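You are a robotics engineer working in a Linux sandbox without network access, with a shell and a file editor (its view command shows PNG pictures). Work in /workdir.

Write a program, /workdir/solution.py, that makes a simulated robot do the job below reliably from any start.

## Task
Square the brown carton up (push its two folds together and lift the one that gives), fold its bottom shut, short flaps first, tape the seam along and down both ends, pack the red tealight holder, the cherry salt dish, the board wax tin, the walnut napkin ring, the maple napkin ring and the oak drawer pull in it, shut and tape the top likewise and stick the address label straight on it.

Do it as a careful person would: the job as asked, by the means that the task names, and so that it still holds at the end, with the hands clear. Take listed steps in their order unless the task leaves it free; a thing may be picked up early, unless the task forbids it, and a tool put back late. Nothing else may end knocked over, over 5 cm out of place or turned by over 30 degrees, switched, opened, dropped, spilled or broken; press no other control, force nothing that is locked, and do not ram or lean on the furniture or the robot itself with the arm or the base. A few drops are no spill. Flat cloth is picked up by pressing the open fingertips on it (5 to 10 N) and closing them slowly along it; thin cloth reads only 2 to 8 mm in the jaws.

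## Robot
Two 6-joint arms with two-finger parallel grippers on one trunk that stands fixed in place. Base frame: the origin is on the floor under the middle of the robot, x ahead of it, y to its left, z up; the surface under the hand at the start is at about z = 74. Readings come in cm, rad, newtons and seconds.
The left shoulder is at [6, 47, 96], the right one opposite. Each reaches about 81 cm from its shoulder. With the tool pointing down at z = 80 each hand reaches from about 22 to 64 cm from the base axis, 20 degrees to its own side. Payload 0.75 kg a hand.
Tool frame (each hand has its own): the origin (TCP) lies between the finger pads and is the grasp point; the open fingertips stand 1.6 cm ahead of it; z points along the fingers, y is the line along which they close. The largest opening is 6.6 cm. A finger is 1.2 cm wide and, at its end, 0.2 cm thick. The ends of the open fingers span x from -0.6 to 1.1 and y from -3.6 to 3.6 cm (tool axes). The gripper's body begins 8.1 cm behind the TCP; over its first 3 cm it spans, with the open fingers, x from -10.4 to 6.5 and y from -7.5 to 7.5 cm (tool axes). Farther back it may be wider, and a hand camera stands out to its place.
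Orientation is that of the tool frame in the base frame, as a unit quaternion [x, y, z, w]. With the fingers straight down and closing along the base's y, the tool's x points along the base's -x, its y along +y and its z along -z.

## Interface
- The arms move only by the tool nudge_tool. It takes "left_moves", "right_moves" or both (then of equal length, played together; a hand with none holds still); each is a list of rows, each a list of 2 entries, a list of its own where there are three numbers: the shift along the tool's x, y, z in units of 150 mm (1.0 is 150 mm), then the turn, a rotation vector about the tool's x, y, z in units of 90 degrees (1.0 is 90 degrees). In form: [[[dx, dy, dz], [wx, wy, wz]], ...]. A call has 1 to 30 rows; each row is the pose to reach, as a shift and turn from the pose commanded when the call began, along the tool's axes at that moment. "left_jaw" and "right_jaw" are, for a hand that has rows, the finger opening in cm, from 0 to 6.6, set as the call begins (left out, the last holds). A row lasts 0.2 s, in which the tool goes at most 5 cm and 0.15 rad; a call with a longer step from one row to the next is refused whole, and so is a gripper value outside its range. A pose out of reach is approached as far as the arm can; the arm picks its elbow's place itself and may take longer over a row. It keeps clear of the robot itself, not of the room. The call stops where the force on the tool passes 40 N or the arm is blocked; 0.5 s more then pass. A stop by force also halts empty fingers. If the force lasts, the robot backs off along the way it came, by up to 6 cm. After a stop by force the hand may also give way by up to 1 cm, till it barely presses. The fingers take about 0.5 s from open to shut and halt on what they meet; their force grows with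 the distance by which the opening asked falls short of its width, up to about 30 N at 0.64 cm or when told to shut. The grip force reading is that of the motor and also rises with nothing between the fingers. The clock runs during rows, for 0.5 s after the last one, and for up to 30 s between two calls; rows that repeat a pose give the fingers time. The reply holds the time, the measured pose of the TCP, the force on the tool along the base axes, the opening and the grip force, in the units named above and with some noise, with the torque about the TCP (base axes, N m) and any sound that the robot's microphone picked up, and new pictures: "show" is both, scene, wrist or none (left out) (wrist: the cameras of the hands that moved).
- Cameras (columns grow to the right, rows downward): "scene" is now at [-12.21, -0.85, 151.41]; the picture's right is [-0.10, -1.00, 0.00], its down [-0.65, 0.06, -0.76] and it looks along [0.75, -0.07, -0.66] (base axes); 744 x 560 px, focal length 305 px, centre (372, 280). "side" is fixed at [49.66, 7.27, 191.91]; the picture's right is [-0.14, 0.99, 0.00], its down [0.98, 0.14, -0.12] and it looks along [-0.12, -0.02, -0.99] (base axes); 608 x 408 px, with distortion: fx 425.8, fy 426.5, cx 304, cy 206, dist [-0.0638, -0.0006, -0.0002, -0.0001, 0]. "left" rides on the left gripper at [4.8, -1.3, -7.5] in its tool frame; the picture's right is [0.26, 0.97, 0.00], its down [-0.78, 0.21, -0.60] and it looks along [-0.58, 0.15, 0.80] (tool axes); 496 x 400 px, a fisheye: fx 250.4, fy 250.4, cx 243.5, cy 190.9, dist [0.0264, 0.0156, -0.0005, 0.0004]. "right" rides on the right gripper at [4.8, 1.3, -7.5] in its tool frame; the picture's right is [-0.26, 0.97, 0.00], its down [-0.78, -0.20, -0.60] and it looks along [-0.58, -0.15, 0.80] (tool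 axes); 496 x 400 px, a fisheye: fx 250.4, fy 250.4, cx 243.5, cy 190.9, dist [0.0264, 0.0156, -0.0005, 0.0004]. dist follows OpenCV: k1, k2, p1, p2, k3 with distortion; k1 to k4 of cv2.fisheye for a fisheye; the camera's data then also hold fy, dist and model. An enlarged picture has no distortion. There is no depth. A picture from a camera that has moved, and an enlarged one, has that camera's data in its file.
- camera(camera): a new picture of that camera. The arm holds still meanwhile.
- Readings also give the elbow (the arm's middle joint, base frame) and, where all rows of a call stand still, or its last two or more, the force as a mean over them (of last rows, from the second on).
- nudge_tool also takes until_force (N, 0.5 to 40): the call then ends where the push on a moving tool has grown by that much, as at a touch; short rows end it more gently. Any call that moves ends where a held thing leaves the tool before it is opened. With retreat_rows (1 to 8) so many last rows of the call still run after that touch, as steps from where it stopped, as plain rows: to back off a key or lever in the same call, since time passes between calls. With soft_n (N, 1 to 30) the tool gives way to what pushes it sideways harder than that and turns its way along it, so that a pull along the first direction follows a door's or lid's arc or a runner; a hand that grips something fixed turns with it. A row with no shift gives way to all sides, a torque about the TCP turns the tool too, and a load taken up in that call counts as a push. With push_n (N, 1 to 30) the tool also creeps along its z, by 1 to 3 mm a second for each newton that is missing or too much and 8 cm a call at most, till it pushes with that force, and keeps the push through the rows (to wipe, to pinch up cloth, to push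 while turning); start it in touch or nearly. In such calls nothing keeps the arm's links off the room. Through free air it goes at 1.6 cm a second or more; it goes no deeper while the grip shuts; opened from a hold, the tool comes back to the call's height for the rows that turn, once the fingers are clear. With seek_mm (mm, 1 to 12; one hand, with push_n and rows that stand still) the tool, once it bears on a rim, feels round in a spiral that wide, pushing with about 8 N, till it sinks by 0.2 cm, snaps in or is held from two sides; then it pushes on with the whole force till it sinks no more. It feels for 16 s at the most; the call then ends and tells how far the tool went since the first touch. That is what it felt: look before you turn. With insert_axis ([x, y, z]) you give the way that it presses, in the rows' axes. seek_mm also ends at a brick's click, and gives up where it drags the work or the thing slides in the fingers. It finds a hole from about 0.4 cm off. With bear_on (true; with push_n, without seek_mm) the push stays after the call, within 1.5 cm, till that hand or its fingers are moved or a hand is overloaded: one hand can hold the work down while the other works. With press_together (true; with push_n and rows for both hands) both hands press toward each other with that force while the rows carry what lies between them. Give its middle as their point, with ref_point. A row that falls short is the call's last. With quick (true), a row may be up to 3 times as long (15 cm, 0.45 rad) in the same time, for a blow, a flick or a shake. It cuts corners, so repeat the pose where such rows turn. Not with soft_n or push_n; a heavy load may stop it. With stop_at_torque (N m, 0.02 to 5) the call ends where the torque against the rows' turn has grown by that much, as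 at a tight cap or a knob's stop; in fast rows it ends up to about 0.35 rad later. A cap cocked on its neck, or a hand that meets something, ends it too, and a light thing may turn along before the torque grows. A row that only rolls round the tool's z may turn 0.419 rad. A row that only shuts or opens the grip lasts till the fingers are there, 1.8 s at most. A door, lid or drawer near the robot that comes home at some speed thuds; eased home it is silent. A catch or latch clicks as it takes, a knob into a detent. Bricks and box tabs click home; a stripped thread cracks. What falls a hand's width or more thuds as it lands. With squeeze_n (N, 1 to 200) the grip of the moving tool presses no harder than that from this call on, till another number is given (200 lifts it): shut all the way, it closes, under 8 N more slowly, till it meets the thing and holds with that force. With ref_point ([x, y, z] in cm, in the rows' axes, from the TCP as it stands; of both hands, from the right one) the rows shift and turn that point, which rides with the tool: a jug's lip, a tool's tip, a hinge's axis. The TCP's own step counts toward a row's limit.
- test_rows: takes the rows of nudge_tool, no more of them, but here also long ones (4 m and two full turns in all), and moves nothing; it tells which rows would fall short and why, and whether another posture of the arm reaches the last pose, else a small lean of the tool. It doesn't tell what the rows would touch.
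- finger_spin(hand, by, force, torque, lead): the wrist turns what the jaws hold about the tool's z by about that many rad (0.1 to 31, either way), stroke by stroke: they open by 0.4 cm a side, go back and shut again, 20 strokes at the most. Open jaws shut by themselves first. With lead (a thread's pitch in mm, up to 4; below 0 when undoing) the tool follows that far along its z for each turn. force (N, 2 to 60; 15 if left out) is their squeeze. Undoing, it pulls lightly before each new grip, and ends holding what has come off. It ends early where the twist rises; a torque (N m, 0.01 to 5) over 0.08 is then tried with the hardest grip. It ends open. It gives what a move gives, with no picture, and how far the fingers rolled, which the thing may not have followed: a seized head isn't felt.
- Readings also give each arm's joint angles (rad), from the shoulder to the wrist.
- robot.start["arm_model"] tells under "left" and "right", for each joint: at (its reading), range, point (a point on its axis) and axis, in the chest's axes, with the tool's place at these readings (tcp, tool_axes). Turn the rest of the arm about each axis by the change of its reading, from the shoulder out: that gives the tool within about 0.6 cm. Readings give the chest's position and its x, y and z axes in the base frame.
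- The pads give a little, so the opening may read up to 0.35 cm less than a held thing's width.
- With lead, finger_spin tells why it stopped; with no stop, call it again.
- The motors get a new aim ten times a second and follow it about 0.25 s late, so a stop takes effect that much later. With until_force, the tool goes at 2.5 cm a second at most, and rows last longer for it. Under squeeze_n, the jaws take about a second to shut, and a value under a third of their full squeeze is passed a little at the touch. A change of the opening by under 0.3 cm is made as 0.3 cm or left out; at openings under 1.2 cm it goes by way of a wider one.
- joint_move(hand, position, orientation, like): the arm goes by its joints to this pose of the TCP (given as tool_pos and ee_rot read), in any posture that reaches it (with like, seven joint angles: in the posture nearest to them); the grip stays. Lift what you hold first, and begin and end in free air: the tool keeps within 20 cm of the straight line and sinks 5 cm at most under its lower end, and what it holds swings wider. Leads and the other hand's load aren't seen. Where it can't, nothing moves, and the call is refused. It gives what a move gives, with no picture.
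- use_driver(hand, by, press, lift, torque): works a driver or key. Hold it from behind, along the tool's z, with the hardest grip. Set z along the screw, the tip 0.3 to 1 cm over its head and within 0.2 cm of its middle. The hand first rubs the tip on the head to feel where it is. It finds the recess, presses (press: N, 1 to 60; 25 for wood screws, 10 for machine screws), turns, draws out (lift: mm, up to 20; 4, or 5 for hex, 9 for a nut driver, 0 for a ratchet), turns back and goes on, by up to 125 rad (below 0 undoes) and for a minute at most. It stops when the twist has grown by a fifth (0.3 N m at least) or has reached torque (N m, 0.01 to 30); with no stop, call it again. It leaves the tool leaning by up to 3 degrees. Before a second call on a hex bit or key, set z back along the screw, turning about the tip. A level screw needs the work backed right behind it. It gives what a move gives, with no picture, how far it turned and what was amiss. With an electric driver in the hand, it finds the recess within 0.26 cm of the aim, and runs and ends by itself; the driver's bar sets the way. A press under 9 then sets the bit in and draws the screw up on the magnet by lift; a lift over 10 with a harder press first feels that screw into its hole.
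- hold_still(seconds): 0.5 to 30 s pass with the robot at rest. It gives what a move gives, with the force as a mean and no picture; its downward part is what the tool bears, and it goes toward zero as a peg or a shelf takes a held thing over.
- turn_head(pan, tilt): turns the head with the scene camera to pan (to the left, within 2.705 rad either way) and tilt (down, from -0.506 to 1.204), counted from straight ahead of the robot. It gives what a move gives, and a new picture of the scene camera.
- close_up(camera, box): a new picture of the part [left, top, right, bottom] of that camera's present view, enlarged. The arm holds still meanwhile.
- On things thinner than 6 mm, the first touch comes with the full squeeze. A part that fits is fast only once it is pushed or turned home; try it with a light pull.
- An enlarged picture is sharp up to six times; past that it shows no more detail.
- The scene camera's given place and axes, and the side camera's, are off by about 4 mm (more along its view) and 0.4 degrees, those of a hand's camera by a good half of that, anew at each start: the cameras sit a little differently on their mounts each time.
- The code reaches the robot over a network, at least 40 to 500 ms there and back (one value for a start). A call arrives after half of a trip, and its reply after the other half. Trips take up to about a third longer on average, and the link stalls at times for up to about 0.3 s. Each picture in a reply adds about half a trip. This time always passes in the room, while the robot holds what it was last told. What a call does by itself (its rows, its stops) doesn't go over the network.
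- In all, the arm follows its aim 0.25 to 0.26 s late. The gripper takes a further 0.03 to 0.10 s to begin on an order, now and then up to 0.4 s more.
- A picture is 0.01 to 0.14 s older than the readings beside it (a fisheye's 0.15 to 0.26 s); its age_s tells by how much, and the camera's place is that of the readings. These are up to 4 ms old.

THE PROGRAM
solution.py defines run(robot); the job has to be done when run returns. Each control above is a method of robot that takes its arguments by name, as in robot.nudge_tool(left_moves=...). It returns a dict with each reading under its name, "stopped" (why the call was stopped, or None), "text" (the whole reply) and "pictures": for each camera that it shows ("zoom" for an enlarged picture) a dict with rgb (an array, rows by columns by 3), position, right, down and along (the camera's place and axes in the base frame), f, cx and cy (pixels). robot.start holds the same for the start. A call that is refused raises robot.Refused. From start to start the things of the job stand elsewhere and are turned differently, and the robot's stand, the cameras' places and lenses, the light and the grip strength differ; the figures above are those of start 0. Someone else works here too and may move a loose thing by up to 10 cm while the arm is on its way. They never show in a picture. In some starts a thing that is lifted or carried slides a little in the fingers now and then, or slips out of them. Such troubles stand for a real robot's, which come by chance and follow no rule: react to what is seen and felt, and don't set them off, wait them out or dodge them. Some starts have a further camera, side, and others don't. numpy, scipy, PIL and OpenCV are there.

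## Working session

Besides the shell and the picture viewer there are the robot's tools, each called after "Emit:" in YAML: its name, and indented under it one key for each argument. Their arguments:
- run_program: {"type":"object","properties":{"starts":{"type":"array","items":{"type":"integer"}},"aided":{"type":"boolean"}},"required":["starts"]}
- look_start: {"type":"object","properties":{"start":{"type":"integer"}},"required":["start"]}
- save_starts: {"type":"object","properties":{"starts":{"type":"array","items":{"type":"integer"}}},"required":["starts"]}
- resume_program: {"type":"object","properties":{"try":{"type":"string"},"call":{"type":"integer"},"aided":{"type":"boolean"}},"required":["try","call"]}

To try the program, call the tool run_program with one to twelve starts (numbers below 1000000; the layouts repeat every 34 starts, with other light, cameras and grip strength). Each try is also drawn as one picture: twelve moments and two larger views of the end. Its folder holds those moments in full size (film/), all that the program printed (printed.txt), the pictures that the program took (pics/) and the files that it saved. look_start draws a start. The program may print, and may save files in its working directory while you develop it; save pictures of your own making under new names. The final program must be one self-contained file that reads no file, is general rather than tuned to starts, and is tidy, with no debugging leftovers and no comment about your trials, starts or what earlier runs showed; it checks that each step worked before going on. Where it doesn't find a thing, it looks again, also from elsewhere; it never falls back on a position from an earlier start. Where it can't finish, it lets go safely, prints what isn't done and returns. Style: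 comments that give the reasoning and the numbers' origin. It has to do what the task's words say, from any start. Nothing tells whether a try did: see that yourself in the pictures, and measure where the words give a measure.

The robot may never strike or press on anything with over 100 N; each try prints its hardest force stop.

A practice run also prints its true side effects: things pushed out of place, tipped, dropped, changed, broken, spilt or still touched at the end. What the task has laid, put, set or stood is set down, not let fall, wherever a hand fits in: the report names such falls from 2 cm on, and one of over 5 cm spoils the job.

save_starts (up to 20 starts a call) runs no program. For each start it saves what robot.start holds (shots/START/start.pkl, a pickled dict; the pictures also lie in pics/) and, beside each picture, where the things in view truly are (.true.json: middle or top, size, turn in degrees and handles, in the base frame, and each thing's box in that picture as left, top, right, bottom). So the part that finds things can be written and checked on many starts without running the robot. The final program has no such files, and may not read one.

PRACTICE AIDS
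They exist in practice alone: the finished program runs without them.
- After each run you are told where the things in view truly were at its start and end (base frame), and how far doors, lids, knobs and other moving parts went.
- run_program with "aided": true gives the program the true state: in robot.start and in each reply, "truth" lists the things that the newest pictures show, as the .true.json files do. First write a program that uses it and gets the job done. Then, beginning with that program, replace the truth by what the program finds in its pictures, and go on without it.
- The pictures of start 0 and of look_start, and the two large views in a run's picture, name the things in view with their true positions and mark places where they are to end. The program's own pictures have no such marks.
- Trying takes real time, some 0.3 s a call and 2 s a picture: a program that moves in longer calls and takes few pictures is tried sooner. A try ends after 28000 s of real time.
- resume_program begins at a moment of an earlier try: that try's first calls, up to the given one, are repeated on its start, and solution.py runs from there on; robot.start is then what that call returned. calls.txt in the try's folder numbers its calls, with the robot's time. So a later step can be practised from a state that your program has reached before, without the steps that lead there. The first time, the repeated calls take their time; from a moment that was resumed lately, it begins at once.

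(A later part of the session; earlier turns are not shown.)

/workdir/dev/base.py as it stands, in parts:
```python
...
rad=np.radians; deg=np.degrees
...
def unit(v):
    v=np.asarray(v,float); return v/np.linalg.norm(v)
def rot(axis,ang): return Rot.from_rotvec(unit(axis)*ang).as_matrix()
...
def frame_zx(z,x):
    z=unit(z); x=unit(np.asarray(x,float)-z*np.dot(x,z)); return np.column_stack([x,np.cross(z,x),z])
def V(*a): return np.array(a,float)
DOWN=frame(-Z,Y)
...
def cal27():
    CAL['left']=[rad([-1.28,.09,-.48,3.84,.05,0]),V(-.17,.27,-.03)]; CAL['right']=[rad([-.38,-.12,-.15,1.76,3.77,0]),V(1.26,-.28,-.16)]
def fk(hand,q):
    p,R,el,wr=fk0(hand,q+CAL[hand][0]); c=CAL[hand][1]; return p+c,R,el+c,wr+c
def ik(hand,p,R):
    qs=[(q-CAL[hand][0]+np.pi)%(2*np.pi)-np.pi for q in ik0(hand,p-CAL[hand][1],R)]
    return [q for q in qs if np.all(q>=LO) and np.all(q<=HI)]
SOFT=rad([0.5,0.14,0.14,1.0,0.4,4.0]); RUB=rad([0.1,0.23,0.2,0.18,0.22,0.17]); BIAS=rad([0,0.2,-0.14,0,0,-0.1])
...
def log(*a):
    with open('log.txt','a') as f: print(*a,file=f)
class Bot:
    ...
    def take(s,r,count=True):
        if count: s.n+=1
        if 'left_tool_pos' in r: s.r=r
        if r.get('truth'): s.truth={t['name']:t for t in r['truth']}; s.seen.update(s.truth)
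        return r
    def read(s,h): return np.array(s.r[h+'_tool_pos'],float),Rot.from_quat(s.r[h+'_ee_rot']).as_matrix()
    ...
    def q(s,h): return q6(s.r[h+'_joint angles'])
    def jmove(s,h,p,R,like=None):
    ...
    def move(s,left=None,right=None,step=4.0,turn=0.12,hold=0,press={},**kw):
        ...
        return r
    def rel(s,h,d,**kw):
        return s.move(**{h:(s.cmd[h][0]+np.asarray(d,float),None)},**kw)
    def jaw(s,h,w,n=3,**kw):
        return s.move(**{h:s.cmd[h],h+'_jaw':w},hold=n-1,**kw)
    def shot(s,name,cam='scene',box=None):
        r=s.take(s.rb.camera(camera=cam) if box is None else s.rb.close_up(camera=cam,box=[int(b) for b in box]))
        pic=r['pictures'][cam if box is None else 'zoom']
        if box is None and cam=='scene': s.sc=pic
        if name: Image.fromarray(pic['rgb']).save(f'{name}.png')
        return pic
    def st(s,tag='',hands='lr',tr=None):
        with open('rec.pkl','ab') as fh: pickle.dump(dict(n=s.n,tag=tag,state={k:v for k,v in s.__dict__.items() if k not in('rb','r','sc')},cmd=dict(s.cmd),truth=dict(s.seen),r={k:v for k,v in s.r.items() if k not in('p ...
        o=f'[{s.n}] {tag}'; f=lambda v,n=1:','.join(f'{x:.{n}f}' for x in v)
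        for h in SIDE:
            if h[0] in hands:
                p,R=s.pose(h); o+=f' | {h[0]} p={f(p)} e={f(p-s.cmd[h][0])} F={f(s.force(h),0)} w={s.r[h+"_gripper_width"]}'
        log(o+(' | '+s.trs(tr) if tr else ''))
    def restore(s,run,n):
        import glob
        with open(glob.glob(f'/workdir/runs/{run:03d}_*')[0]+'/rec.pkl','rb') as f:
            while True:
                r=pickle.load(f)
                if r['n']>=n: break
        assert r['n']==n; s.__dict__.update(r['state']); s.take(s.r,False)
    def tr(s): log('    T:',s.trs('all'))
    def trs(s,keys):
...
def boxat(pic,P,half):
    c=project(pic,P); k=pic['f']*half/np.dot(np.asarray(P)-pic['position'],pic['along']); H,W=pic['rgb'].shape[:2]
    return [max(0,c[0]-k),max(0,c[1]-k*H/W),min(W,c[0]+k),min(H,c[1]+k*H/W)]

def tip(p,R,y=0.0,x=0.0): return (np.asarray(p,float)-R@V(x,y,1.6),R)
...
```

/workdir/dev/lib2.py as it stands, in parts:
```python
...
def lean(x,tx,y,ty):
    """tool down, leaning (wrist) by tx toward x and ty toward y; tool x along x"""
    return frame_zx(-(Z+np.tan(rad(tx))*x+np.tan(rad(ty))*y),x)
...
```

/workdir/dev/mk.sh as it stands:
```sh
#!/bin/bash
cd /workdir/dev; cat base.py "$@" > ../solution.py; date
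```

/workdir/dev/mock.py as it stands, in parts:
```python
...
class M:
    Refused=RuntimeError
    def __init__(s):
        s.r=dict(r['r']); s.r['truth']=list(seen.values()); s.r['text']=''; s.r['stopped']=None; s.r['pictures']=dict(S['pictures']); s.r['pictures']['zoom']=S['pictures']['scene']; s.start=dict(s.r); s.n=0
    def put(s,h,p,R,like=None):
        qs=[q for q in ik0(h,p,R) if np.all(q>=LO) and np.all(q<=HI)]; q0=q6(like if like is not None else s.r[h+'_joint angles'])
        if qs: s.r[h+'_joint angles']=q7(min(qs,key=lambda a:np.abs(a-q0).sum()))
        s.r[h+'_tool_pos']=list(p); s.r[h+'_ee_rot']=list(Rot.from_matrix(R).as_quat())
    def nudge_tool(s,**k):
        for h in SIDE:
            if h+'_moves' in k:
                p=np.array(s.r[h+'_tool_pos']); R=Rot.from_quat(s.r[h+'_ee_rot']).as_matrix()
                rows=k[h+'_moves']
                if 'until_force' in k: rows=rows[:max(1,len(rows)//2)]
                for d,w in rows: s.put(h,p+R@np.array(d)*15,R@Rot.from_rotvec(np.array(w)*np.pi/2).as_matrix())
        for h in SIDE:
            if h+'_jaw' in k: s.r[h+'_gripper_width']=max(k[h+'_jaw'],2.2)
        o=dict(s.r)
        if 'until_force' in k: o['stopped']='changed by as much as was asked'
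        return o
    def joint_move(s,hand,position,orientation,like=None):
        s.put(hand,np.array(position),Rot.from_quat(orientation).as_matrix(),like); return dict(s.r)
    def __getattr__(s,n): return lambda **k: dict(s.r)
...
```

View /tmp/m.png

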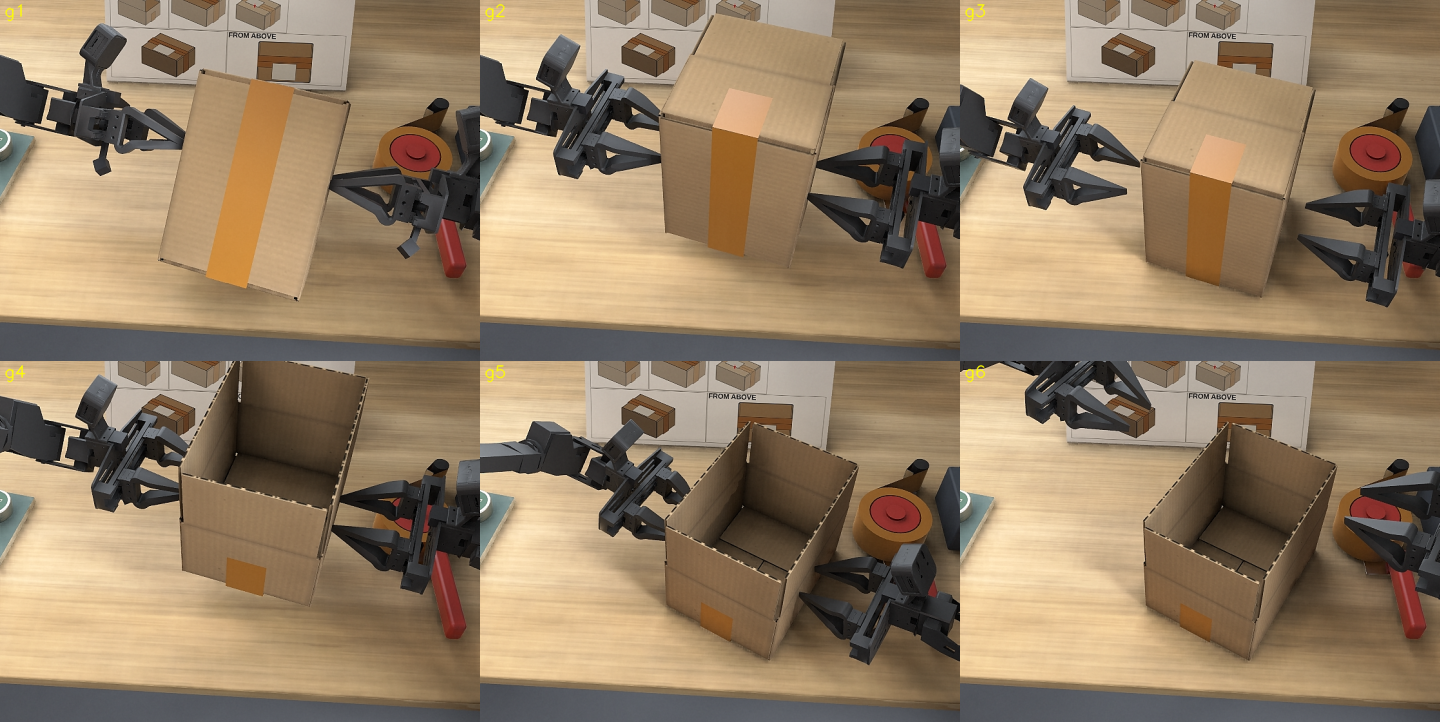

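```bash
cd /workdir
cat > dev/fit.py <<'E'
import sys; sys.path.insert(0,'/workdir/dev')
from base import *
import itertools
def box(x,y,z,k=4): return np.array(list(itertools.product(np.linspace(*x,k),np.linspace(*y,k),np.linspace(*z,k))))
H=np.vstack([box((-2,2),(-7.6,7.6),(-10,-7.5)),box((-11.5,-6),(-2.3,2.3),(-12.5,-8.3)),box((4.3,6.3),(-2.5,2.5),(-9.5,-7.3)),box((-3,3),(-3,3),(-22,-10),6),box((-.6,.6),(-3.5,3.5),(1.5,1.6),2),box((-2.9,2.9),(-6,6),(-5,-4),2)])
def margin(p,R,fun=0.7):
    P=p+H@R.T; z=P[:,2]
    me=np.where(z<92.5,11-np.abs(P[:,0]),9); mn=np.where(z<91.5,(8+fun*np.maximum(0,z-84.4)-np.abs(P[:,1]))*np.where(z>84.4,0.82,1),9)
    return me.min(),mn.min()
def tool(side,tau,sig,e=X):
    n=np.cross(Z,e); return rot(e,rad(sig))@rot(n,rad(tau*side))@frame_zx(-Z,-side*e)
if __name__=='__main__':
  for z in (77.2,78):
    for e,n in [(-6,3.2),(-6.5,3.2),(0,3.2),(6,3.2),(-6,2.8),(0,2.8)]:
        best=max((min(min(margin(V(e,n,zz),tool(1,t,s))) for zz in np.arange(z,87,1)),t,s) for t in range(-50,40,3) for s in range(0,30,2))
        print(z,e,n,best,margin(V(e,n,z),tool(1,*best[1:])))
  for W,psi in [((36,0),-30),((36,2),-30),((36,2),0),((36,2),20)]:
    E=rot(Z,rad(psi)); print(W,psi)
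    for e,side,t in [(-6,1,21),(0,1,-14),(6,-1,21)]:
        for s in (1,-1):
            o=[]
            for z in (77.5,87):
                qs=ik('left',V(*W,0)+E@V(e,3.2*s,z),E@tool(side,t,17*s)); o.append([deg(q[3:]).round() for q in qs if abs(q[3])<2])
            print('  ',e,s,o)
E
python3 dev/fit.py
```

```text
77.2 -6 3.2 (np.float64(0.34594187056430403), 16, 22) (np.float64(0.9562040130526839), np.float64(0.34594187056430403))
77.2 -6.5 3.2 (np.float64(0.34594187056430403), 16, 22) (np.float64(0.4562040130526839), np.float64(0.34594187056430403))
77.2 0 3.2 (np.float64(0.3785707710732762), -8, 20) (np.float64(0.7670539474404876), np.float64(0.3785707710732762))
77.2 6 3.2 (np.float64(0.14390589338998794), -38, 28) (np.float64(1.047866578725662), np.float64(0.14390589338998794))
77.2 -6 2.8 (np.float64(0.42991633113079747), 13, 18) (np.float64(0.5036112885632331), np.float64(0.42991633113079747))
77.2 0 2.8 (np.float64(0.431170352332169), -11, 18) (np.float64(1.2950020519771854), np.float64(0.431170352332169))
78 -6 3.2 (np.float64(0.3918333526967895), 13, 22) (np.float64(0.5036112885632331), np.float64(0.3918333526967895))
78 -6.5 3.2 (np.float64(0.37783559423164803), 16, 22) (np.float64(0.4562040130526839), np.float64(0.37783559423164803))
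78 0 3.2 (np.float64(0.39279805515557753), -11, 22) (np.float64(1.2950020519771854), np.float64(0.39279805515557753))
78 6 3.2 (np.float64(0.14390589338998794), -38, 28) (np.float64(1.047866578725662), np.float64(0.14390589338998794))
78 -6 2.8 (np.float64(0.49645881132953473), 13, 18) (np.float64(0.5036112885632331), np.float64(0.49645881132953473))
78 0 2.8 (np.float64(0.5929796764071851), -8, 18) (np.float64(0.7670539474404858), np.float64(0.5929796764071851))
(36, 0) -30
   -6 1 [[array([-4., 98., 32.])], [array([ -4., 110.,  32.])]]
   -6 -1 [[array([24., 80., 15.])], [array([23., 91., 19.])]]
   0 1 [[array([-25.,  60.,  43.])], [array([-23.,  71.,  38.])]]
   0 -1 [[array([14., 36., 20.])], [array([11., 48., 24.])]]
   6 1 [[array([ -29.,   59., -139.])], [array([ -26.,   69., -145.])]]
   6 -1 [[array([   9.,   35., -157.])], [array([   7.,   47., -155.])]]
(36, 2) -30
   -6 1 [[array([-4., 94., 32.])], [array([ -4., 105.,  31.])]]
   -6 -1 [[array([24., 77., 12.])], [array([23., 88., 17.])]]
   0 1 [[array([-26.,  56.,  44.])], [array([-23.,  67.,  38.])]]
   0 -1 [[array([15., 34., 17.])], [array([12., 46., 22.])]]
   6 1 [[array([ -30.,   55., -138.])], [array([ -27.,   65., -144.])]]
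   6 -1 [[array([  11.,   32., -160.])], [array([   8.,   44., -157.])]]
(36, 2) 0
   -6 1 [[array([ 9., 94., 58.])], [array([  9., 105.,  60.])]]
   -6 -1 [[array([30., 63., 36.])], [array([28., 73., 42.])]]
   0 1 [[array([-21.,  72.,  68.])], [array([-20.,  83.,  64.])]]
   0 -1 [[array([-7., 33., 66.])], [array([-5., 45., 64.])]]
   6 1 [[array([ -28.,   71., -114.])], [array([ -27.,   81., -119.])]]
   6 -1 [[array([ -16.,   33., -110.])], [array([ -12.,   44., -114.])]]
(36, 2) 20
   -6 1 [[array([16., 90., 76.])], [array([ 17., 101.,  79.])]]
   -6 -1 [[array([32., 52., 53.])], [array([28., 63., 60.])]]
   0 1 [[array([-16.,  82.,  84.])], [array([-16.,  93.,  81.])]]
   0 -1 [[array([-18.,  39.,  95.])], [array([-15.,  51.,  91.])]]
   6 1 [[array([-24.,  80., -98.])], [array([ -24.,   90., -103.])]]
   6 -1 [[array([-27.,  39., -82.])], [array([-22.,  50., -88.])]]
```

```bash
cd /workdir/dev; python3 - <<'E'
s=open('base.py').read()
s=s.replace("    def rel(s,h,d,**kw):","""    def arc(s,h,p,R,q0=None):
        q0=s.qd[h] if q0 is None else q0; qs=ik(h,p,R)
        if not qs: log('  UNREACHABLE arc',h,p); raise SystemExit
        q=min(qs,key=lambda a:np.abs(a-q0).sum()+9*(a[4]*q0[4]<0)); k=int(np.abs(q-q0).max()/0.11)+1
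        return [fk(h,q0+(q-q0)*j/k)[:2] for j in range(1,k+1)]
    def rel(s,h,d,**kw):""")
open('base.py','w').write(s)
E
cat > lib4.py <<'E'
GOODS={'red tealight holder':(5.2,3.4),'cherry salt dish':(5.6,3.0),'board wax tin':(5.5,2.3),'walnut napkin ring':(4.7,3.0),'maple napkin ring':(4.7,3.0),'oak drawer pull':(4.2,3.5)}
def upr(b):
    """upright carton: top centre, e, n"""
    c=b.seen['brown carton']; a=rad(c['yaw']); u=V(np.cos(a),np.sin(a),0); e=u if u[0]>0 else -u
    return V(*c['centre'])-8.2*np.cross(Z,u)+5.2*Z,e,np.cross(Z,e)
def dirn(psi): e=V(np.cos(rad(psi)),np.sin(rad(psi)),0); return e,np.cross(Z,e)
def sides(m,psi,tilt,roll,gap):
    e,n=dirn(psi)
    return [tip(m+s*n*(8.4+gap),rot(e,s*rad(tilt))@rot(n,-rad(roll))@frame_zx(-s*n,-Z)) for s in (1,-1)]
def both(b,*P,F=0,**kw):
    H=[sides(*p) for p in P]; n=dirn(P[-1][1])[1]
    b.move(left=[h[0] for h in H],right=[h[1] for h in H],press={'left':[(F*n,V(0,0,1.6))],'right':[(-F*n,V(0,0,1.6))]},**kw)
def azim(e): return float(deg(np.arctan2(e[1],e[0])))
T_T='lT rT bT fT'
def open_long(b,c,e,n,T=T_T):
    def S(sg,i,h,l): return tip(c+sg*n*(8.2-i)+Z*h,lean(-sg*n,-l,e,0))
    def go(P,**kw): b.move(left=[S(1,*p) for p in P],right=[S(-1,*p) for p in P],**kw)
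    L,R=S(1,1,12,15),S(-1,1,12,15)
    b.jmove('left',L[0]+4*n+3*Z,L[1],like=V(0.8,0.5,1,0,1.5,0)); b.jmove('right',R[0]-4*n+3*Z,R[1],like=V(0.8,0.5,1,0,1.5,0))
    go([(2.5,10,12),(2.5,6.3,12)],left_jaw=0,right_jaw=0); b.st('pre',tr=T)
    for p in [(-2,6.3,10),(-5,4.5,10),(-6.5,2,10),(-6.5,0.3,10)]: go([p],step=1.2); b.st(f'{p}',tr=T)
    b.take(b.rb.hold_still(seconds=3))
    go([(-5,4,10),(-3,9,10),(-6,13,15)],step=2); b.st('open',tr=T)
def slot_tool(side,tau,sig,e):
    n=np.cross(Z,e); return rot(e,rad(sig))@rot(n,rad(tau*side))@frame_zx(-Z,-side*e)
def pack_one(b,name,se,sn,shot=None):
    w,hh=GOODS[name]; g=b.seen[name]; P=V(*g['centre']); P[2]=75.2+1.9
    side=-1 if se>3 else 1; tau=18 if abs(se)>3 else -12; sig=18*np.sign(sn)
    c,e,n=upr(b); Rs=slot_tool(side,tau,sig,e); S=c+se*e+sn*n; S[2]=74.7+1.9+0.45*w*abs(np.sin(rad(sig)))+0.1
    at=lambda P,R:(P-0.7*R[:,2],R)
    qs=min(ik('left',*at(S+10*Z,Rs)),key=lambda q:abs(q[3]))
    others=[V(*b.seen[k]['centre']) for k in GOODS if k!=name]; best=None
    for yaw in (g['yaw']+np.arange(4)*90 if 'teal' in name else np.arange(0,360,10)):
        R=slot_tool(side,tau,0,dirn(yaw)[0])
        q=[[q for q in ik('left',*at(P+z*Z,R)) if abs(q[3])<2 and abs(q[5])<2.85] for z in (0,15)]
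        if not all(q): continue
        room=min(np.linalg.norm((o-P-s*4.2*R[:,1])[:2]) for o in others for s in (1,-1))
        cost=abs(q[1][0][5]-qs[5])*0.2-min(room,5.5)
        if best is None or cost<best[0]: best=(cost,R,room)
    R=best[1]
    b.move(left=b.arc('left',*at(P+15*Z,R)),left_jaw=6.6,step=5,turn=0.14)
    b.move(left=[at(P+4*Z,R),at(P,R)],step=2)
    b.jaw('left',0,n=6,squeeze_n=20); wd=b.r['left_gripper_width']
    b.move(left=[at(P+19*Z,R)],step=3)
    top=c+0.6*se*e+0.5*sn*n; top[2]=95.5; Rt=slot_tool(side,tau*0.5,-8,e)
    b.move(left=b.arc('left',*at(top,Rt)),step=5,turn=0.14)
    b.move(left=[at(S+9*Z,Rs),at(S+2*Z,Rs)],step=2); b.move(left=at(S,Rs),step=1); b.st(f'{name} w={wd} room {best[2]:.1f} '+str(b.seen[name]['centre']),'l',tr='none')
    if shot: b.shot(shot,'scene',b.bx)
    b.jaw('left',min(6.6,wd+0.8),n=4)
    b.move(left=[at(S+9*Z,Rs),at(top,Rt)],step=2)
    b.shot(None); c,e,n=upr(b)
    log('   ',' '.join('%s(%.1f,%.1f,%.1f)t%d'%(k.split()[-2][:4],d@e,d@n,d[2]+c[2]-74,b.seen[k]['tilt']) for k in GOODS for d in [V(*b.seen[k]['centre'])-c] if np.linalg.norm(d)<15),c,azim(e))
E
cat > e21.py <<'E'
def run(robot):
    cal27(); b=Bot(robot); b.restore(58,99); b.heard=[]
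    b.shot(None); b.shot('goods','scene',boxat(b.sc,V(42,44,76),16)); b.shot(None); b.bx=boxat(b.sc,V(36,1,82),20)
    c,e,n=upr(b); psi=azim(e); m=c-1.8*Z; log(c,psi)
    both(b,(m+10*Z,psi,10,0,3),(m,psi,10,0,3),(m,psi,10,0,0),step=2); both(b,(m,psi,10,0,0),F=10,hold=1)
    m2=V(36,1,m[2]); both(b,(m+1*Z,psi,10,0,0),(m2+1*Z,-30,10,0,0),(m2-0.1*Z,-30,10,0,0),F=10,step=1)
    both(b,(m2,-30,10,0,0),(m2,-30,10,0,3),(m2+18*Z,-30,10,0,6),step=2); b.st('moved',tr='none')
    b.shot(None); c,e,n=upr(b)
    open_long(b,c,e,n); b.move(right=b.arc('right',V(34,-27,105),DOWN)); b.shot('g0','scene',b.bx)
    for i,(k,se,sn) in enumerate([('cherry salt dish',-6,2.9),('red tealight holder',0,2.9),('board wax tin',6,2.9),('walnut napkin ring',-6,-2.9),('oak drawer pull',0,-2.9),('maple napkin ring',6,-2.9)]):
        pack_one(b,k,se,sn,f'g{i+1}')
    b.move(left=b.arc('left',V(34,27,105),DOWN)); b.shot('g7','scene',b.bx); b.st('end',tr='all')
E
./mk.sh lib2.py lib3.py lib4.py e21.py; python3 mock.py 58 99
```

```text
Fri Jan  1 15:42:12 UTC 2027
mock ABORT [41.25 -5.36 84.4 ] -27.999999999999996
[106] moved | l p=44.0,14.7,101.1 e=0.0,-0.1,0.3 F=-0,-0,-3 w=4.49 | r p=28.0,-12.9,101.1 e=-0.1,-0.1,0.2 F=-1,-0,-2 w=4.51 | C [37.4, -12.6, 79.2] yaw 152 tilt 90
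  UNREACHABLE jmove left [ 46.7    4.89 100.95]
```

```bash
cd /workdir/dev; python3 - <<'E'
s=open('mock.py').read()
s=s.replace("    Refused=RuntimeError\n","    Refused=RuntimeError; is_mock=True\n")
open('mock.py','w').write(s)
s=open('base.py').read()
s=s.replace("    def tr(s): log","""    def fake(s,name,**kw):
        if getattr(type(s.rb),'is_mock',False): s.seen[name].update(kw)
    def tr(s): log""")
open('base.py','w').write(s)
s=open('e21.py').read()
s=s.replace("    b.shot(None); c,e,n=upr(b)\n    open","    b.fake('brown carton',centre=list(V(36,1,79.2)-8.2*dirn(-30)[1]),yaw=150); b.shot(None); c,e,n=upr(b)\n    open")
open('e21.py','w').write(s)
E
./mk.sh lib2.py lib3.py lib4.py e21.py; python3 mock.py 58 99
```

```text
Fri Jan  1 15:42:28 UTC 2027
mock ABORT [41.25 -5.36 84.4 ] -27.999999999999996
[106] moved | l p=44.0,14.7,101.1 e=0.0,-0.1,0.3 F=-0,-0,-3 w=4.49 | r p=28.0,-12.9,101.1 e=-0.1,-0.1,0.2 F=-1,-0,-2 w=4.51 | C [37.4, -12.6, 79.2] yaw 152 tilt 90
  UNREACHABLE jmove right [ 30.19  -9.06 100.95]
```

```bash
cd /workdir/dev; python3 - <<'E'
s=open('lib4.py').read()
s=s.replace("def open_long","def pusher(toward,ang,block): return frame_zx(-(Z+np.tan(rad(ang))*unit(toward)),-unit(block))\ndef open_long")
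s=s.replace("lean(-sg*n,-l,e,0))","pusher(sg*n,l,n if sg>0 else 0.6*e-n))")
open('lib4.py','w').write(s)
E
./mk.sh lib2.py lib3.py lib4.py e21.py; python3 mock.py 58 99
```

```text
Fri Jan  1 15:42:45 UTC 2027
mock ok
```

Emit:
resume_program:
  try: "058_start27"
  call: 174
  aided: true

```text
start 27: the program ran to its end; ended at 580 s after 90 calls; force stops 0; side effects: none; picture: runs/059_start27/film.png
truly, at the start (base frame, cm): brown carton middle [37.0, 18.4, 74.2], turned -89.0 degrees; red tealight holder middle [51.9, 47.2, 76.9], turned -100.0 degrees; brown carton inside top [32.6, 18.3, 82.3], turned -89.0 degrees; cherry salt dish middle [33.2, 41.6, 76.7], turned -100.0 degrees; board wax tin middle [50.4, 38.6, 76.3], turned -100.0 degrees; walnut napkin ring middle [34.8, 50.3, 76.7], turned -100.0 degrees; maple napkin ring middle [41.8, 40.1, 76.7], turned -100.0 degrees; oak drawer pull middle [43.4, 48.7, 76.9], turned -100.0 degrees; address label middle [49.7, -41.0, 81.5], turned -90.0 degrees; brown carton back bottom flap middle [28.3, 2.2, 75.1], turned to 0.0 degrees (shut 90.0, open 0.0); brown carton back wall middle [37.4, 2.4, 75.1], turned to 178.0 degrees (shut 90.0, open 0.0); brown carton back top flap middle [46.5, 2.6, 75.1], turned to 0.0 degrees (shut 90.0, open 0.0); brown carton front bottom flap middle [27.9, 18.2, 74.2], turned to 0.0 degrees (shut 90.0, open 0.0); brown carton left bottom flap middle [28.2, 21.2, 74.8], turned to 0.0 degrees (shut 90.0, open 0.0); brown carton left wall middle [37.0, 21.4, 74.8], turned to 2.0 degrees (shut 90.0, open 0.0); brown carton front top flap middle [46.2, 18.6, 74.2], turned to 0.0 degrees (shut 90.0, open 0.0)
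truly, at the end (base frame, cm): brown carton middle [31.3, -7.1, 79.2], turned 150.0 degrees; red tealight holder middle [37.7, 3.4, 76.1], turned -122.0 degrees; brown carton inside top [35.4, 0.0, 74.8], turned 150.0 degrees; cherry salt dish middle [32.1, 6.7, 76.2], turned -153.0 degrees; board wax tin middle [42.1, 0.0, 75.9], turned -145.0 degrees; walnut napkin ring middle [28.5, 0.1, 76.2], turned -163.0 degrees; maple napkin ring middle [39.1, -5.8, 76.2], turned -131.0 degrees; oak drawer pull middle [33.8, -3.0, 76.1], turned -149.0 degrees; address label middle [49.7, -41.0, 81.5], turned -90.0 degrees; brown carton back top flap middle [40.9, 9.8, 87.0], turned to -47.6 degrees (shut 90.0, open 0.0); brown carton front top flap middle [29.9, -9.6, 87.1], turned to -46.8 degrees (shut 90.0, open 0.0); brown carton right top flap middle [25.6, 5.6, 88.0], turned to -0.0 degrees (shut 90.0, open 0.0); brown carton left top flap middle [45.1, -5.5, 88.0], turned to 0.1 degrees (shut 90.0, open 0.0); red tape gun middle [46.6, -27.2, 76.9], turned 2.0 degrees; brown carton back wall middle [39.4, 7.1, 79.2], turned to 89.9 degrees (shut 90.0, open 0.0); brown carton right wall middle [25.7, 5.6, 79.2], turned to 90.1 degrees (shut 90.0, open 0.0)
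truly, parts that move: brown carton back bottom flap turns from 90 (shut) to 0 (open) degrees: 0 at the start, 0 to 90.3 on the way, 90.1 at the end; brown carton back wall turns from 90 (shut) to 0 (open) degrees: 178 at the start, 89.9 to 178 on the way, 89.9 at the end; brown carton back top flap turns from 90 (shut) to 0 (open) degrees: 0 at the start, -85.4 to 0.2 on the way, -47.6 at the end; brown carton front bottom flap turns from 90 (shut) to 0 (open) degrees: 0 at the start, 0 to 90.2 on the way, 90.1 at the end; brown carton left bottom flap turns from 90 (shut) to 0 (open) degrees: 0 at the start, 0 to 90 on the way, 89.8 at the end; brown carton left wall turns from 90 (shut) to 0 (open) degrees: 2 at the start, 2 to 90.1 on the way, 90.1 at the end; brown carton front top flap turns from 90 (shut) to 0 (open) degrees: 0 at the start, -84.2 to 1.9 on the way, -46.8 at the end; brown carton right bottom flap turns from 90 (shut) to 0 (open) degrees: 90 at the start, 89.8 to 90 on the way, 89.8 at the end
```

```bash
cd /workdir; dev/L 220; rm -f /tmp/m.png; python3 dev/util.py 3 480 'g*.png'
```

```text
runs/059_start27
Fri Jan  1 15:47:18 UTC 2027
[41.25 -5.36 84.4 ] -27.999999999999996
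[106] moved | l p=44.0,14.8,101.2 e=0.0,-0.1,0.3 F=-1,-1,-3 w=4.49 | r p=28.0,-12.9,100.9 e=-0.1,-0.1,0.0 F=1,-0,-3 w=4.51 | C [31.9, -6.3, 79.2] yaw 150 tilt 90
[110] pre | l p=38.8,6.0,92.4 e=-0.2,-0.0,0.2 F=0,-0,1 w=0.0 | r p=33.0,-4.4,92.4 e=0.0,0.1,0.1 F=1,-0,1 w=0.0 | C [31.9, -6.3, 79.2] yaw 150 tilt 90 bT=0 fT=1 lT=0 rT=-0
[111] (-2, 6.3, 10) | l p=39.7,8.3,92.4 e=-1.5,-1.6,0.2 F=3,-10,-1 w=0.0 | r p=30.8,-7.8,92.5 e=0.0,0.5,0.2 F=5,10,-2 w=0.0 | C [31.1, -7.3, 79.8] yaw 150 tilt 91 bT=-16 fT=-16 lT=0 rT=-0
[112] (-5, 4.5, 10) | l p=41.7,11.2,91.2 e=-1.1,-1.3,0.8 F=2,-8,3 w=0.0 | r p=29.3,-10.4,91.0 e=0.1,0.4,0.6 F=4,6,2 w=0.0 | C [31.1, -7.4, 79.2] yaw 151 tilt 90 bT=-45 fT=-36 lT=0 rT=-0
[113] (-6.5, 2, 10) | l p=42.6,12.7,88.5 e=-0.9,-1.1,0.5 F=-1,-3,6 w=0.0 | r p=28.7,-11.7,88.9 e=0.2,0.5,0.9 F=3,5,5 w=0.0 | C [31.1, -7.4, 79.2] yaw 151 tilt 90 bT=-71 fT=-60 lT=0 rT=-0
[114] (-6.5, 0.3, 10) | l p=43.0,13.1,86.8 e=-0.5,-0.7,0.5 F=-1,-2,6 w=0.0 | r p=28.5,-12.1,86.7 e=-0.0,0.1,0.4 F=-1,-0,7 w=0.0 | C [31.1, -7.3, 79.2] yaw 150 tilt 90 bT=-85 fT=-83 lT=0 rT=-0
[116] open | l p=43.3,13.5,99.0 e=0.0,0.1,0.1 F=0,0,-3 w=0.0 | r p=28.7,-11.8,99.0 e=-0.0,0.0,0.1 F=2,4,1 w=0.0 | C [31.3, -7.1, 79.2] yaw 150 tilt 90 bT=-48 fT=-47 lT=0 rT=-0
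[125] cherry salt dish w=5.35 room 6.3 [31.7, 5.6, 77.1] | l p=31.6,5.2,78.1 e=-0.2,0.0,0.0 F=-1,2,2 w=5.35 | C [31.3, -7.1, 79.2] yaw 150 tilt 90
    salt(-6.0,3.2,2.2)t0 [35.4  0.  84.4] -29.999999999999996
[136] red tealight holder w=5.12 room 4.5 [37.2, 2.5, 77.5] | l p=36.8,2.5,78.2 e=0.2,0.1,0.1 F=-0,-1,0 w=5.12 | C [31.3, -7.1, 79.2] yaw 150 tilt 90
    teal(0.3,3.5,2.1)t0 salt(-6.0,3.2,2.2)t0 [35.4  0.  84.4] -29.999999999999996
[147] board wax tin w=5.35 room 8.3 [42.1, -0.1, 76.9] | l p=41.8,-0.4,78.2 e=0.0,0.2,0.1 F=0,1,1 w=5.32 | C [31.3, -7.1, 79.2] yaw 150 tilt 90
    teal(0.3,3.5,2.1)t0 salt(-6.0,3.2,2.2)t0 wax(5.9,3.3,1.9)t0 [35.4  0.  84.4] -29.999999999999996
[159] walnut napkin ring w=4.48 room 6.8 [28.7, 0.3, 77.3] | l p=28.9,0.6,78.2 e=-0.2,0.0,0.2 F=-2,1,3 w=4.48 | C [31.3, -7.1, 79.2] yaw 150 tilt 90
    teal(0.3,3.5,2.1)t0 salt(-6.3,4.1,2.2)t0 wax(5.9,3.3,1.9)t0 napk(-6.0,-3.4,2.2)t0 [35.4  0.  84.4] -29.999999999999996
[170] oak drawer pull w=3.84 room 5.5 [34.1, -2.6, 77.3] | l p=33.8,-2.2,77.9 e=-0.1,0.1,-0.0 F=-0,0,2 w=3.84 | C [31.3, -7.1, 79.2] yaw 150 tilt 90
    teal(0.3,4.1,2.1)t0 salt(-6.2,4.2,2.2)t0 wax(5.9,3.3,1.9)t0 napk(-6.0,-3.4,2.2)t0 draw(0.1,-3.4,2.1)t0 [35.4  0.  84.4] -29.999999999999996
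[182] maple napkin ring w=4.49 room 30.8 [39.2, -5.7, 77.3] | l p=39.1,-5.2,78.2 e=0.0,0.0,0.2 F=1,-1,2 w=4.49 | C [31.3, -7.1, 79.2] yaw 150 tilt 90
    teal(0.3,4.1,2.1)t0 salt(-6.2,4.2,2.2)t0 wax(5.8,3.3,1.9)t0 napk(-6.0,-3.4,2.2)t0 napk(6.1,-3.2,2.2)t0 draw(0.1,-3.4,2.1)t0 [35.4  0.  84.4] -29.999999999999996
[189] end | l p=34.0,27.1,105.1 e=-0.0,0.1,0.1 F=3,-2,1 w=5.29 | r p=34.1,-27.2,105.7 e=0.1,-0.2,0.7 F=1,0,-1 w=0.0 | C [31.3, -7.1, 79.2] yaw 150 tilt 90 bT=-48 bw=90 fT=-47 lT=0 rT=-0 rw=90
9
```

View /tmp/m.png

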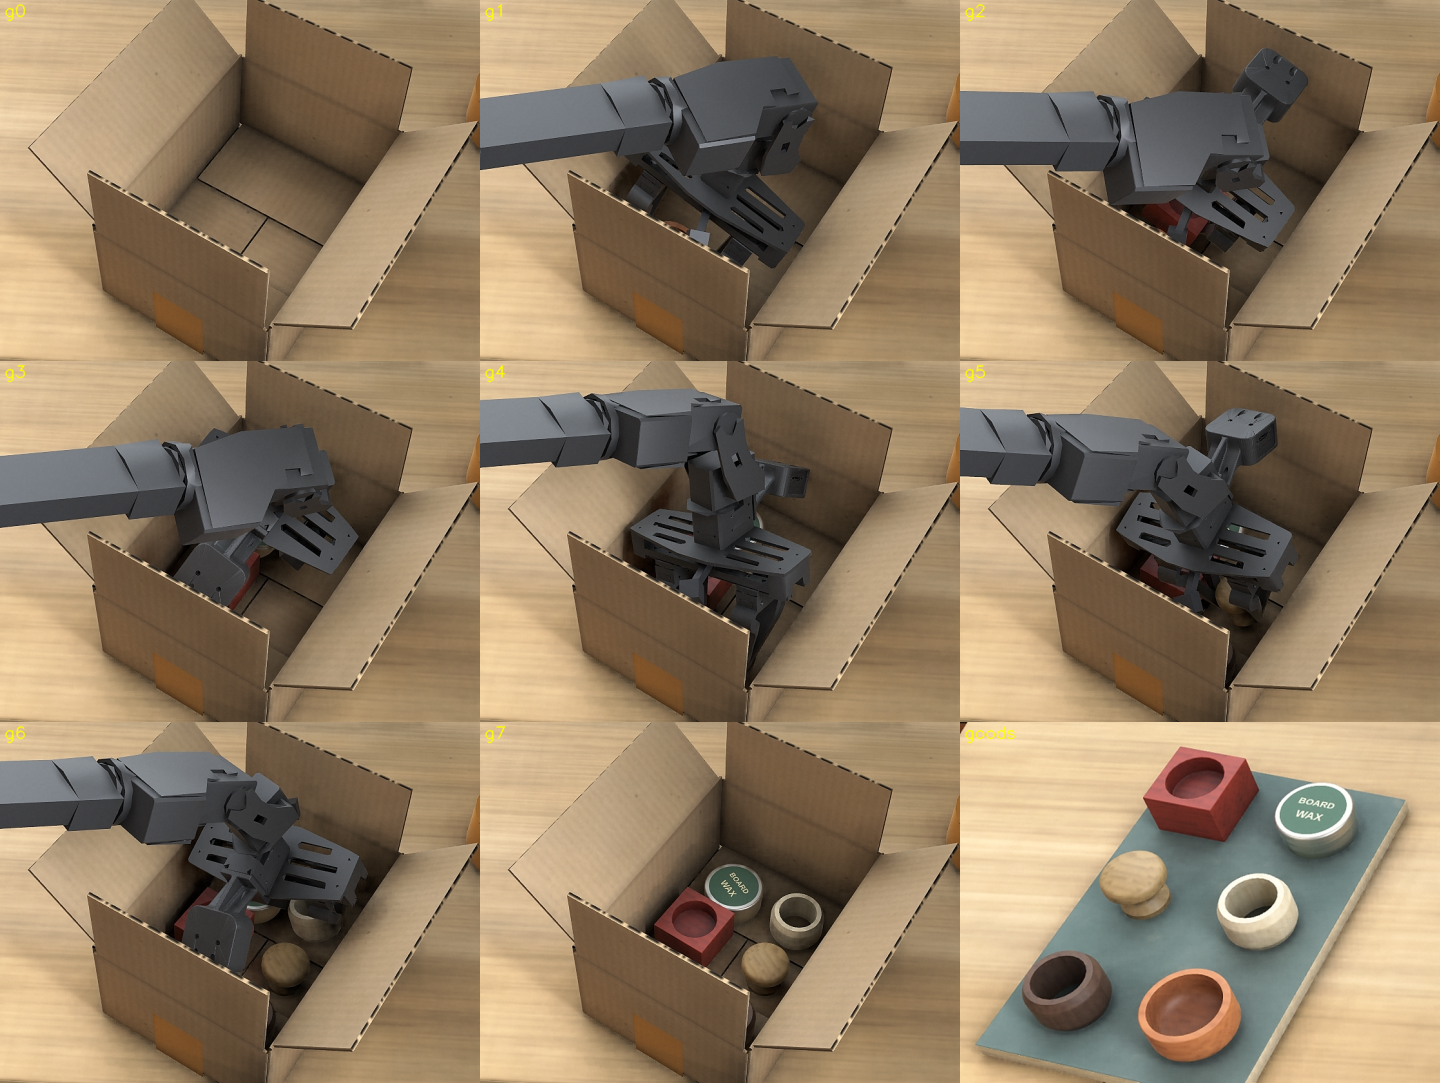

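```bash
cd /workdir
tail -3 runs/059_start27/calls.txt | cut -c1-150; cat runs/039_start27/log.txt | cut -c1-220 | head -30
```

```text
262 572.6 s nudge_tool
263 579.3 s nudge_tool
264 579.5 s close_up
[38.45 -3.25 92.3 ] [ 0.93 -0.37  0.  ]
[6] pre | l p=24.9,0.1,99.5 e=0.1,0.1,-0.2 F=0,-0,1 w=0.0 | r p=51.2,-6.5,98.3 e=-0.3,-0.2,-1.4 F=-6,-5,-3 w=0.0 | C [34.8, -10.6, 87.1] yaw -22 tilt 90 bB=-1 bw=95 fB=0 lB=0 rB=0
[7] (1.5, 6.3, -3, 15) | l p=27.4,-1.5,98.7 e=-1.1,0.0,-1.0 F=-6,6,-1 w=0.0 | r p=49.1,-5.8,97.5 e=1.1,-0.9,-2.2 F=10,7,2 w=0.0 | C [34.7, -10.9, 87.1] yaw -21 tilt 90 bB=-1 bw=94 fB=0 lB=10 rB=13
[8] (4.5, 5.2, 8, 16) | l p=29.2,-3.0,97.7 e=-2.0,-0.3,-0.9 F=-6,4,1 w=0.0 | r p=47.4,-5.3,97.6 e=1.9,-1.5,-1.0 F=9,3,6 w=0.0 | C [34.9, -11.4, 87.1] yaw -19 tilt 90 bB=-1 bw=90 fB=0 lB=40 rB=21
[9] (6.2, 3, 13, 18) | l p=31.0,-3.6,95.9 e=-1.8,-0.4,-0.5 F=-5,4,3 w=0.0 | r p=45.6,-4.6,95.3 e=1.6,-1.4,-1.1 F=9,2,5 w=0.0 | C [35.0, -11.4, 87.1] yaw -19 tilt 90 bB=-1 bw=91 fB=0 lB=66 rB=64
[10] (5.8, 0, 14, 18) | l p=31.7,-3.5,93.6 e=-0.7,-0.4,0.2 F=0,-2,5 w=0.0 | r p=45.2,-4.1,93.3 e=0.8,-0.7,-0.1 F=6,2,7 w=0.0 | C [35.1, -11.0, 87.1] yaw -19 tilt 90 bB=-1 bw=91 fB=0 lB=89 rB=94
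[11] (4.5, -2, 8, 10) | l p=31.5,-2.5,91.0 e=0.1,0.2,-0.4 F=-1,3,2 w=0.0 | r p=44.9,-3.6,89.8 e=-0.5,0.2,-1.6 F=3,4,2 w=0.0 | C [34.8, -10.4, 87.1] yaw -21 tilt 90 bw=90 fB=0 lB=114 rB=136
[12] (2.5, -3.2, 2, 2) | l p=30.6,-1.3,89.7 e=0.8,0.6,-0.5 F=-0,4,1 w=0.0 | r p=45.6,-3.4,89.2 e=-1.5,1.1,-1.1 F=-1,5,7 w=0.0 | C [34.7, -9.9, 87.1] yaw -21 tilt 90 bw=90 fB=0 lB=132 rB=149
[13] (1.2, -3.6, 0, 0) | l p=30.0,-1.0,89.3 e=1.4,0.5,-0.5 F=5,-3,2 w=0.0 | r p=46.3,-3.4,89.2 e=-2.0,1.6,-0.7 F=-4,3,4 w=0.0 | C [35.2, -9.9, 87.1] yaw -21 tilt 90 bw=92 lB=146 rB=150
[14] held | l p=29.8,-1.0,89.2 e=1.2,0.5,-0.7 F=4,-1,0 w=0.0 | r p=46.4,-3.5,89.2 e=-1.9,1.5,-0.7 F=-4,1,4 w=0.0 | C [35.2, -9.9, 87.2] yaw -21 tilt 90 bw=92 lB=150 rB=150
[15] free | l p=29.9,-1.9,99.8 e=0.0,0.2,-2.6 F=1,-1,-2 w=0.0 | r p=46.4,-4.1,99.9 e=-0.1,0.1,-2.5 F=-0,-0,-3 w=0.0 | C [35.3, -10.3, 87.1] yaw -24 tilt 90 bB=-1 bw=92 fB=0 lB=95 rB=96
[19] short done | l p=26.3,21.7,109.5 e=0.3,-0.3,-0.5 F=2,-2,2 w=0.0 | r p=36.3,-26.8,107.2 e=0.3,0.2,-0.8 F=4,3,1 w=0.0 | C [35.3, -10.3, 87.1] yaw -24 tilt 90 bB=-1 fB=0 lB=95 rB=96
[22] pre | l p=43.2,8.1,99.4 e=-0.2,0.2,-0.9 F=-4,3,-2 w=0.0 | r p=34.0,-14.0,100.0 e=-0.2,-0.2,-0.3 F=1,0,2 w=0.0 | C [35.3, -10.3, 87.1] yaw -24 tilt 90 bB=-1 bw=92 fB=0 lB=95 rB=96
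[23] (2, 6.6) | l p=42.7,5.0,99.3 e=1.1,1.6,-1.0 F=-2,8,1 w=0.0 | r p=36.2,-10.3,99.4 e=0.1,-0.9,-0.9 F=-4,-8,-1 w=0.0 | C [35.8, -10.2, 87.1] yaw -22 tilt 90 bB=10 bw=92 fB=11 lB=94 rB=95
[24] (5, 5.2) | l p=42.2,2.8,98.0 e=1.9,2.1,-0.8 F=-0,9,1 w=0.0 | r p=37.4,-7.8,97.9 e=0.2,-1.2,-1.0 F=-6,-10,2 w=0.0 | C [36.0, -9.9, 87.1] yaw -22 tilt 90 bB=34 bw=92 fB=40 lB=94 rB=94
[25] (6.5, 2.5) | l p=41.4,0.8,96.0 e=1.7,1.5,-0.2 F=0,6,5 w=0.0 | r p=38.1,-6.3,95.5 e=0.2,-1.0,-0.7 F=-5,-8,5 w=0.0 | C [36.0, -9.9, 87.1] yaw -22 tilt 90 bB=59 bw=92 fB=73 lB=94 rB=93
[26] (6.3, -0.3) | l p=41.1,0.4,93.7 e=1.3,0.9,0.3 F=4,1,6 w=0.0 | r p=38.3,-5.6,94.2 e=0.5,-0.1,0.9 F=0,-3,14 w=0.0 | C [36.1, -9.6, 87.1] yaw -22 tilt 90 bB=84 bw=92 fB=90 lB=94 rB=93
[28] back | l p=41.0,2.5,99.1 e=-0.1,-0.0,-2.6 F=-0,0,-2 w=0.0 | r p=36.2,-8.6,99.7 e=-0.2,-0.1,-2.0 F=1,-1,-3 w=0.0 | C [35.6, -10.2, 87.1] yaw -22 tilt 90 bB=50 bw=90 fB=52 lB=88 rB=90
[29] free | l p=41.1,2.5,104.9 e=-0.0,-0.1,-1.8 F=-2,3,-2 w=0.0 | r p=34.3,-21.8,107.3 e=0.3,0.2,-0.7 F=3,2,1 w=0.0 | C [35.6, -10.2, 87.1] yaw -22 tilt 90 bB=50 bw=90 fB=52 lB=88 rB=90
[33] above | l p=31.7,0.2,99.8 e=0.1,-0.0,-2.0 F=3,-8,1 w=6.59 | C [35.6, -10.2, 87.1] yaw -22 tilt 90 bB=50 bw=90 fB=52 lB=88 rB=90
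[34] hold | l p=31.6,-0.0,94.4 e=-0.1,-0.2,0.6 F=-1,-2,12 w=6.51 | C [35.6, -10.1, 87.1] yaw -22 tilt 90 bB=90 bw=90 fB=85 lB=90 rB=90
```

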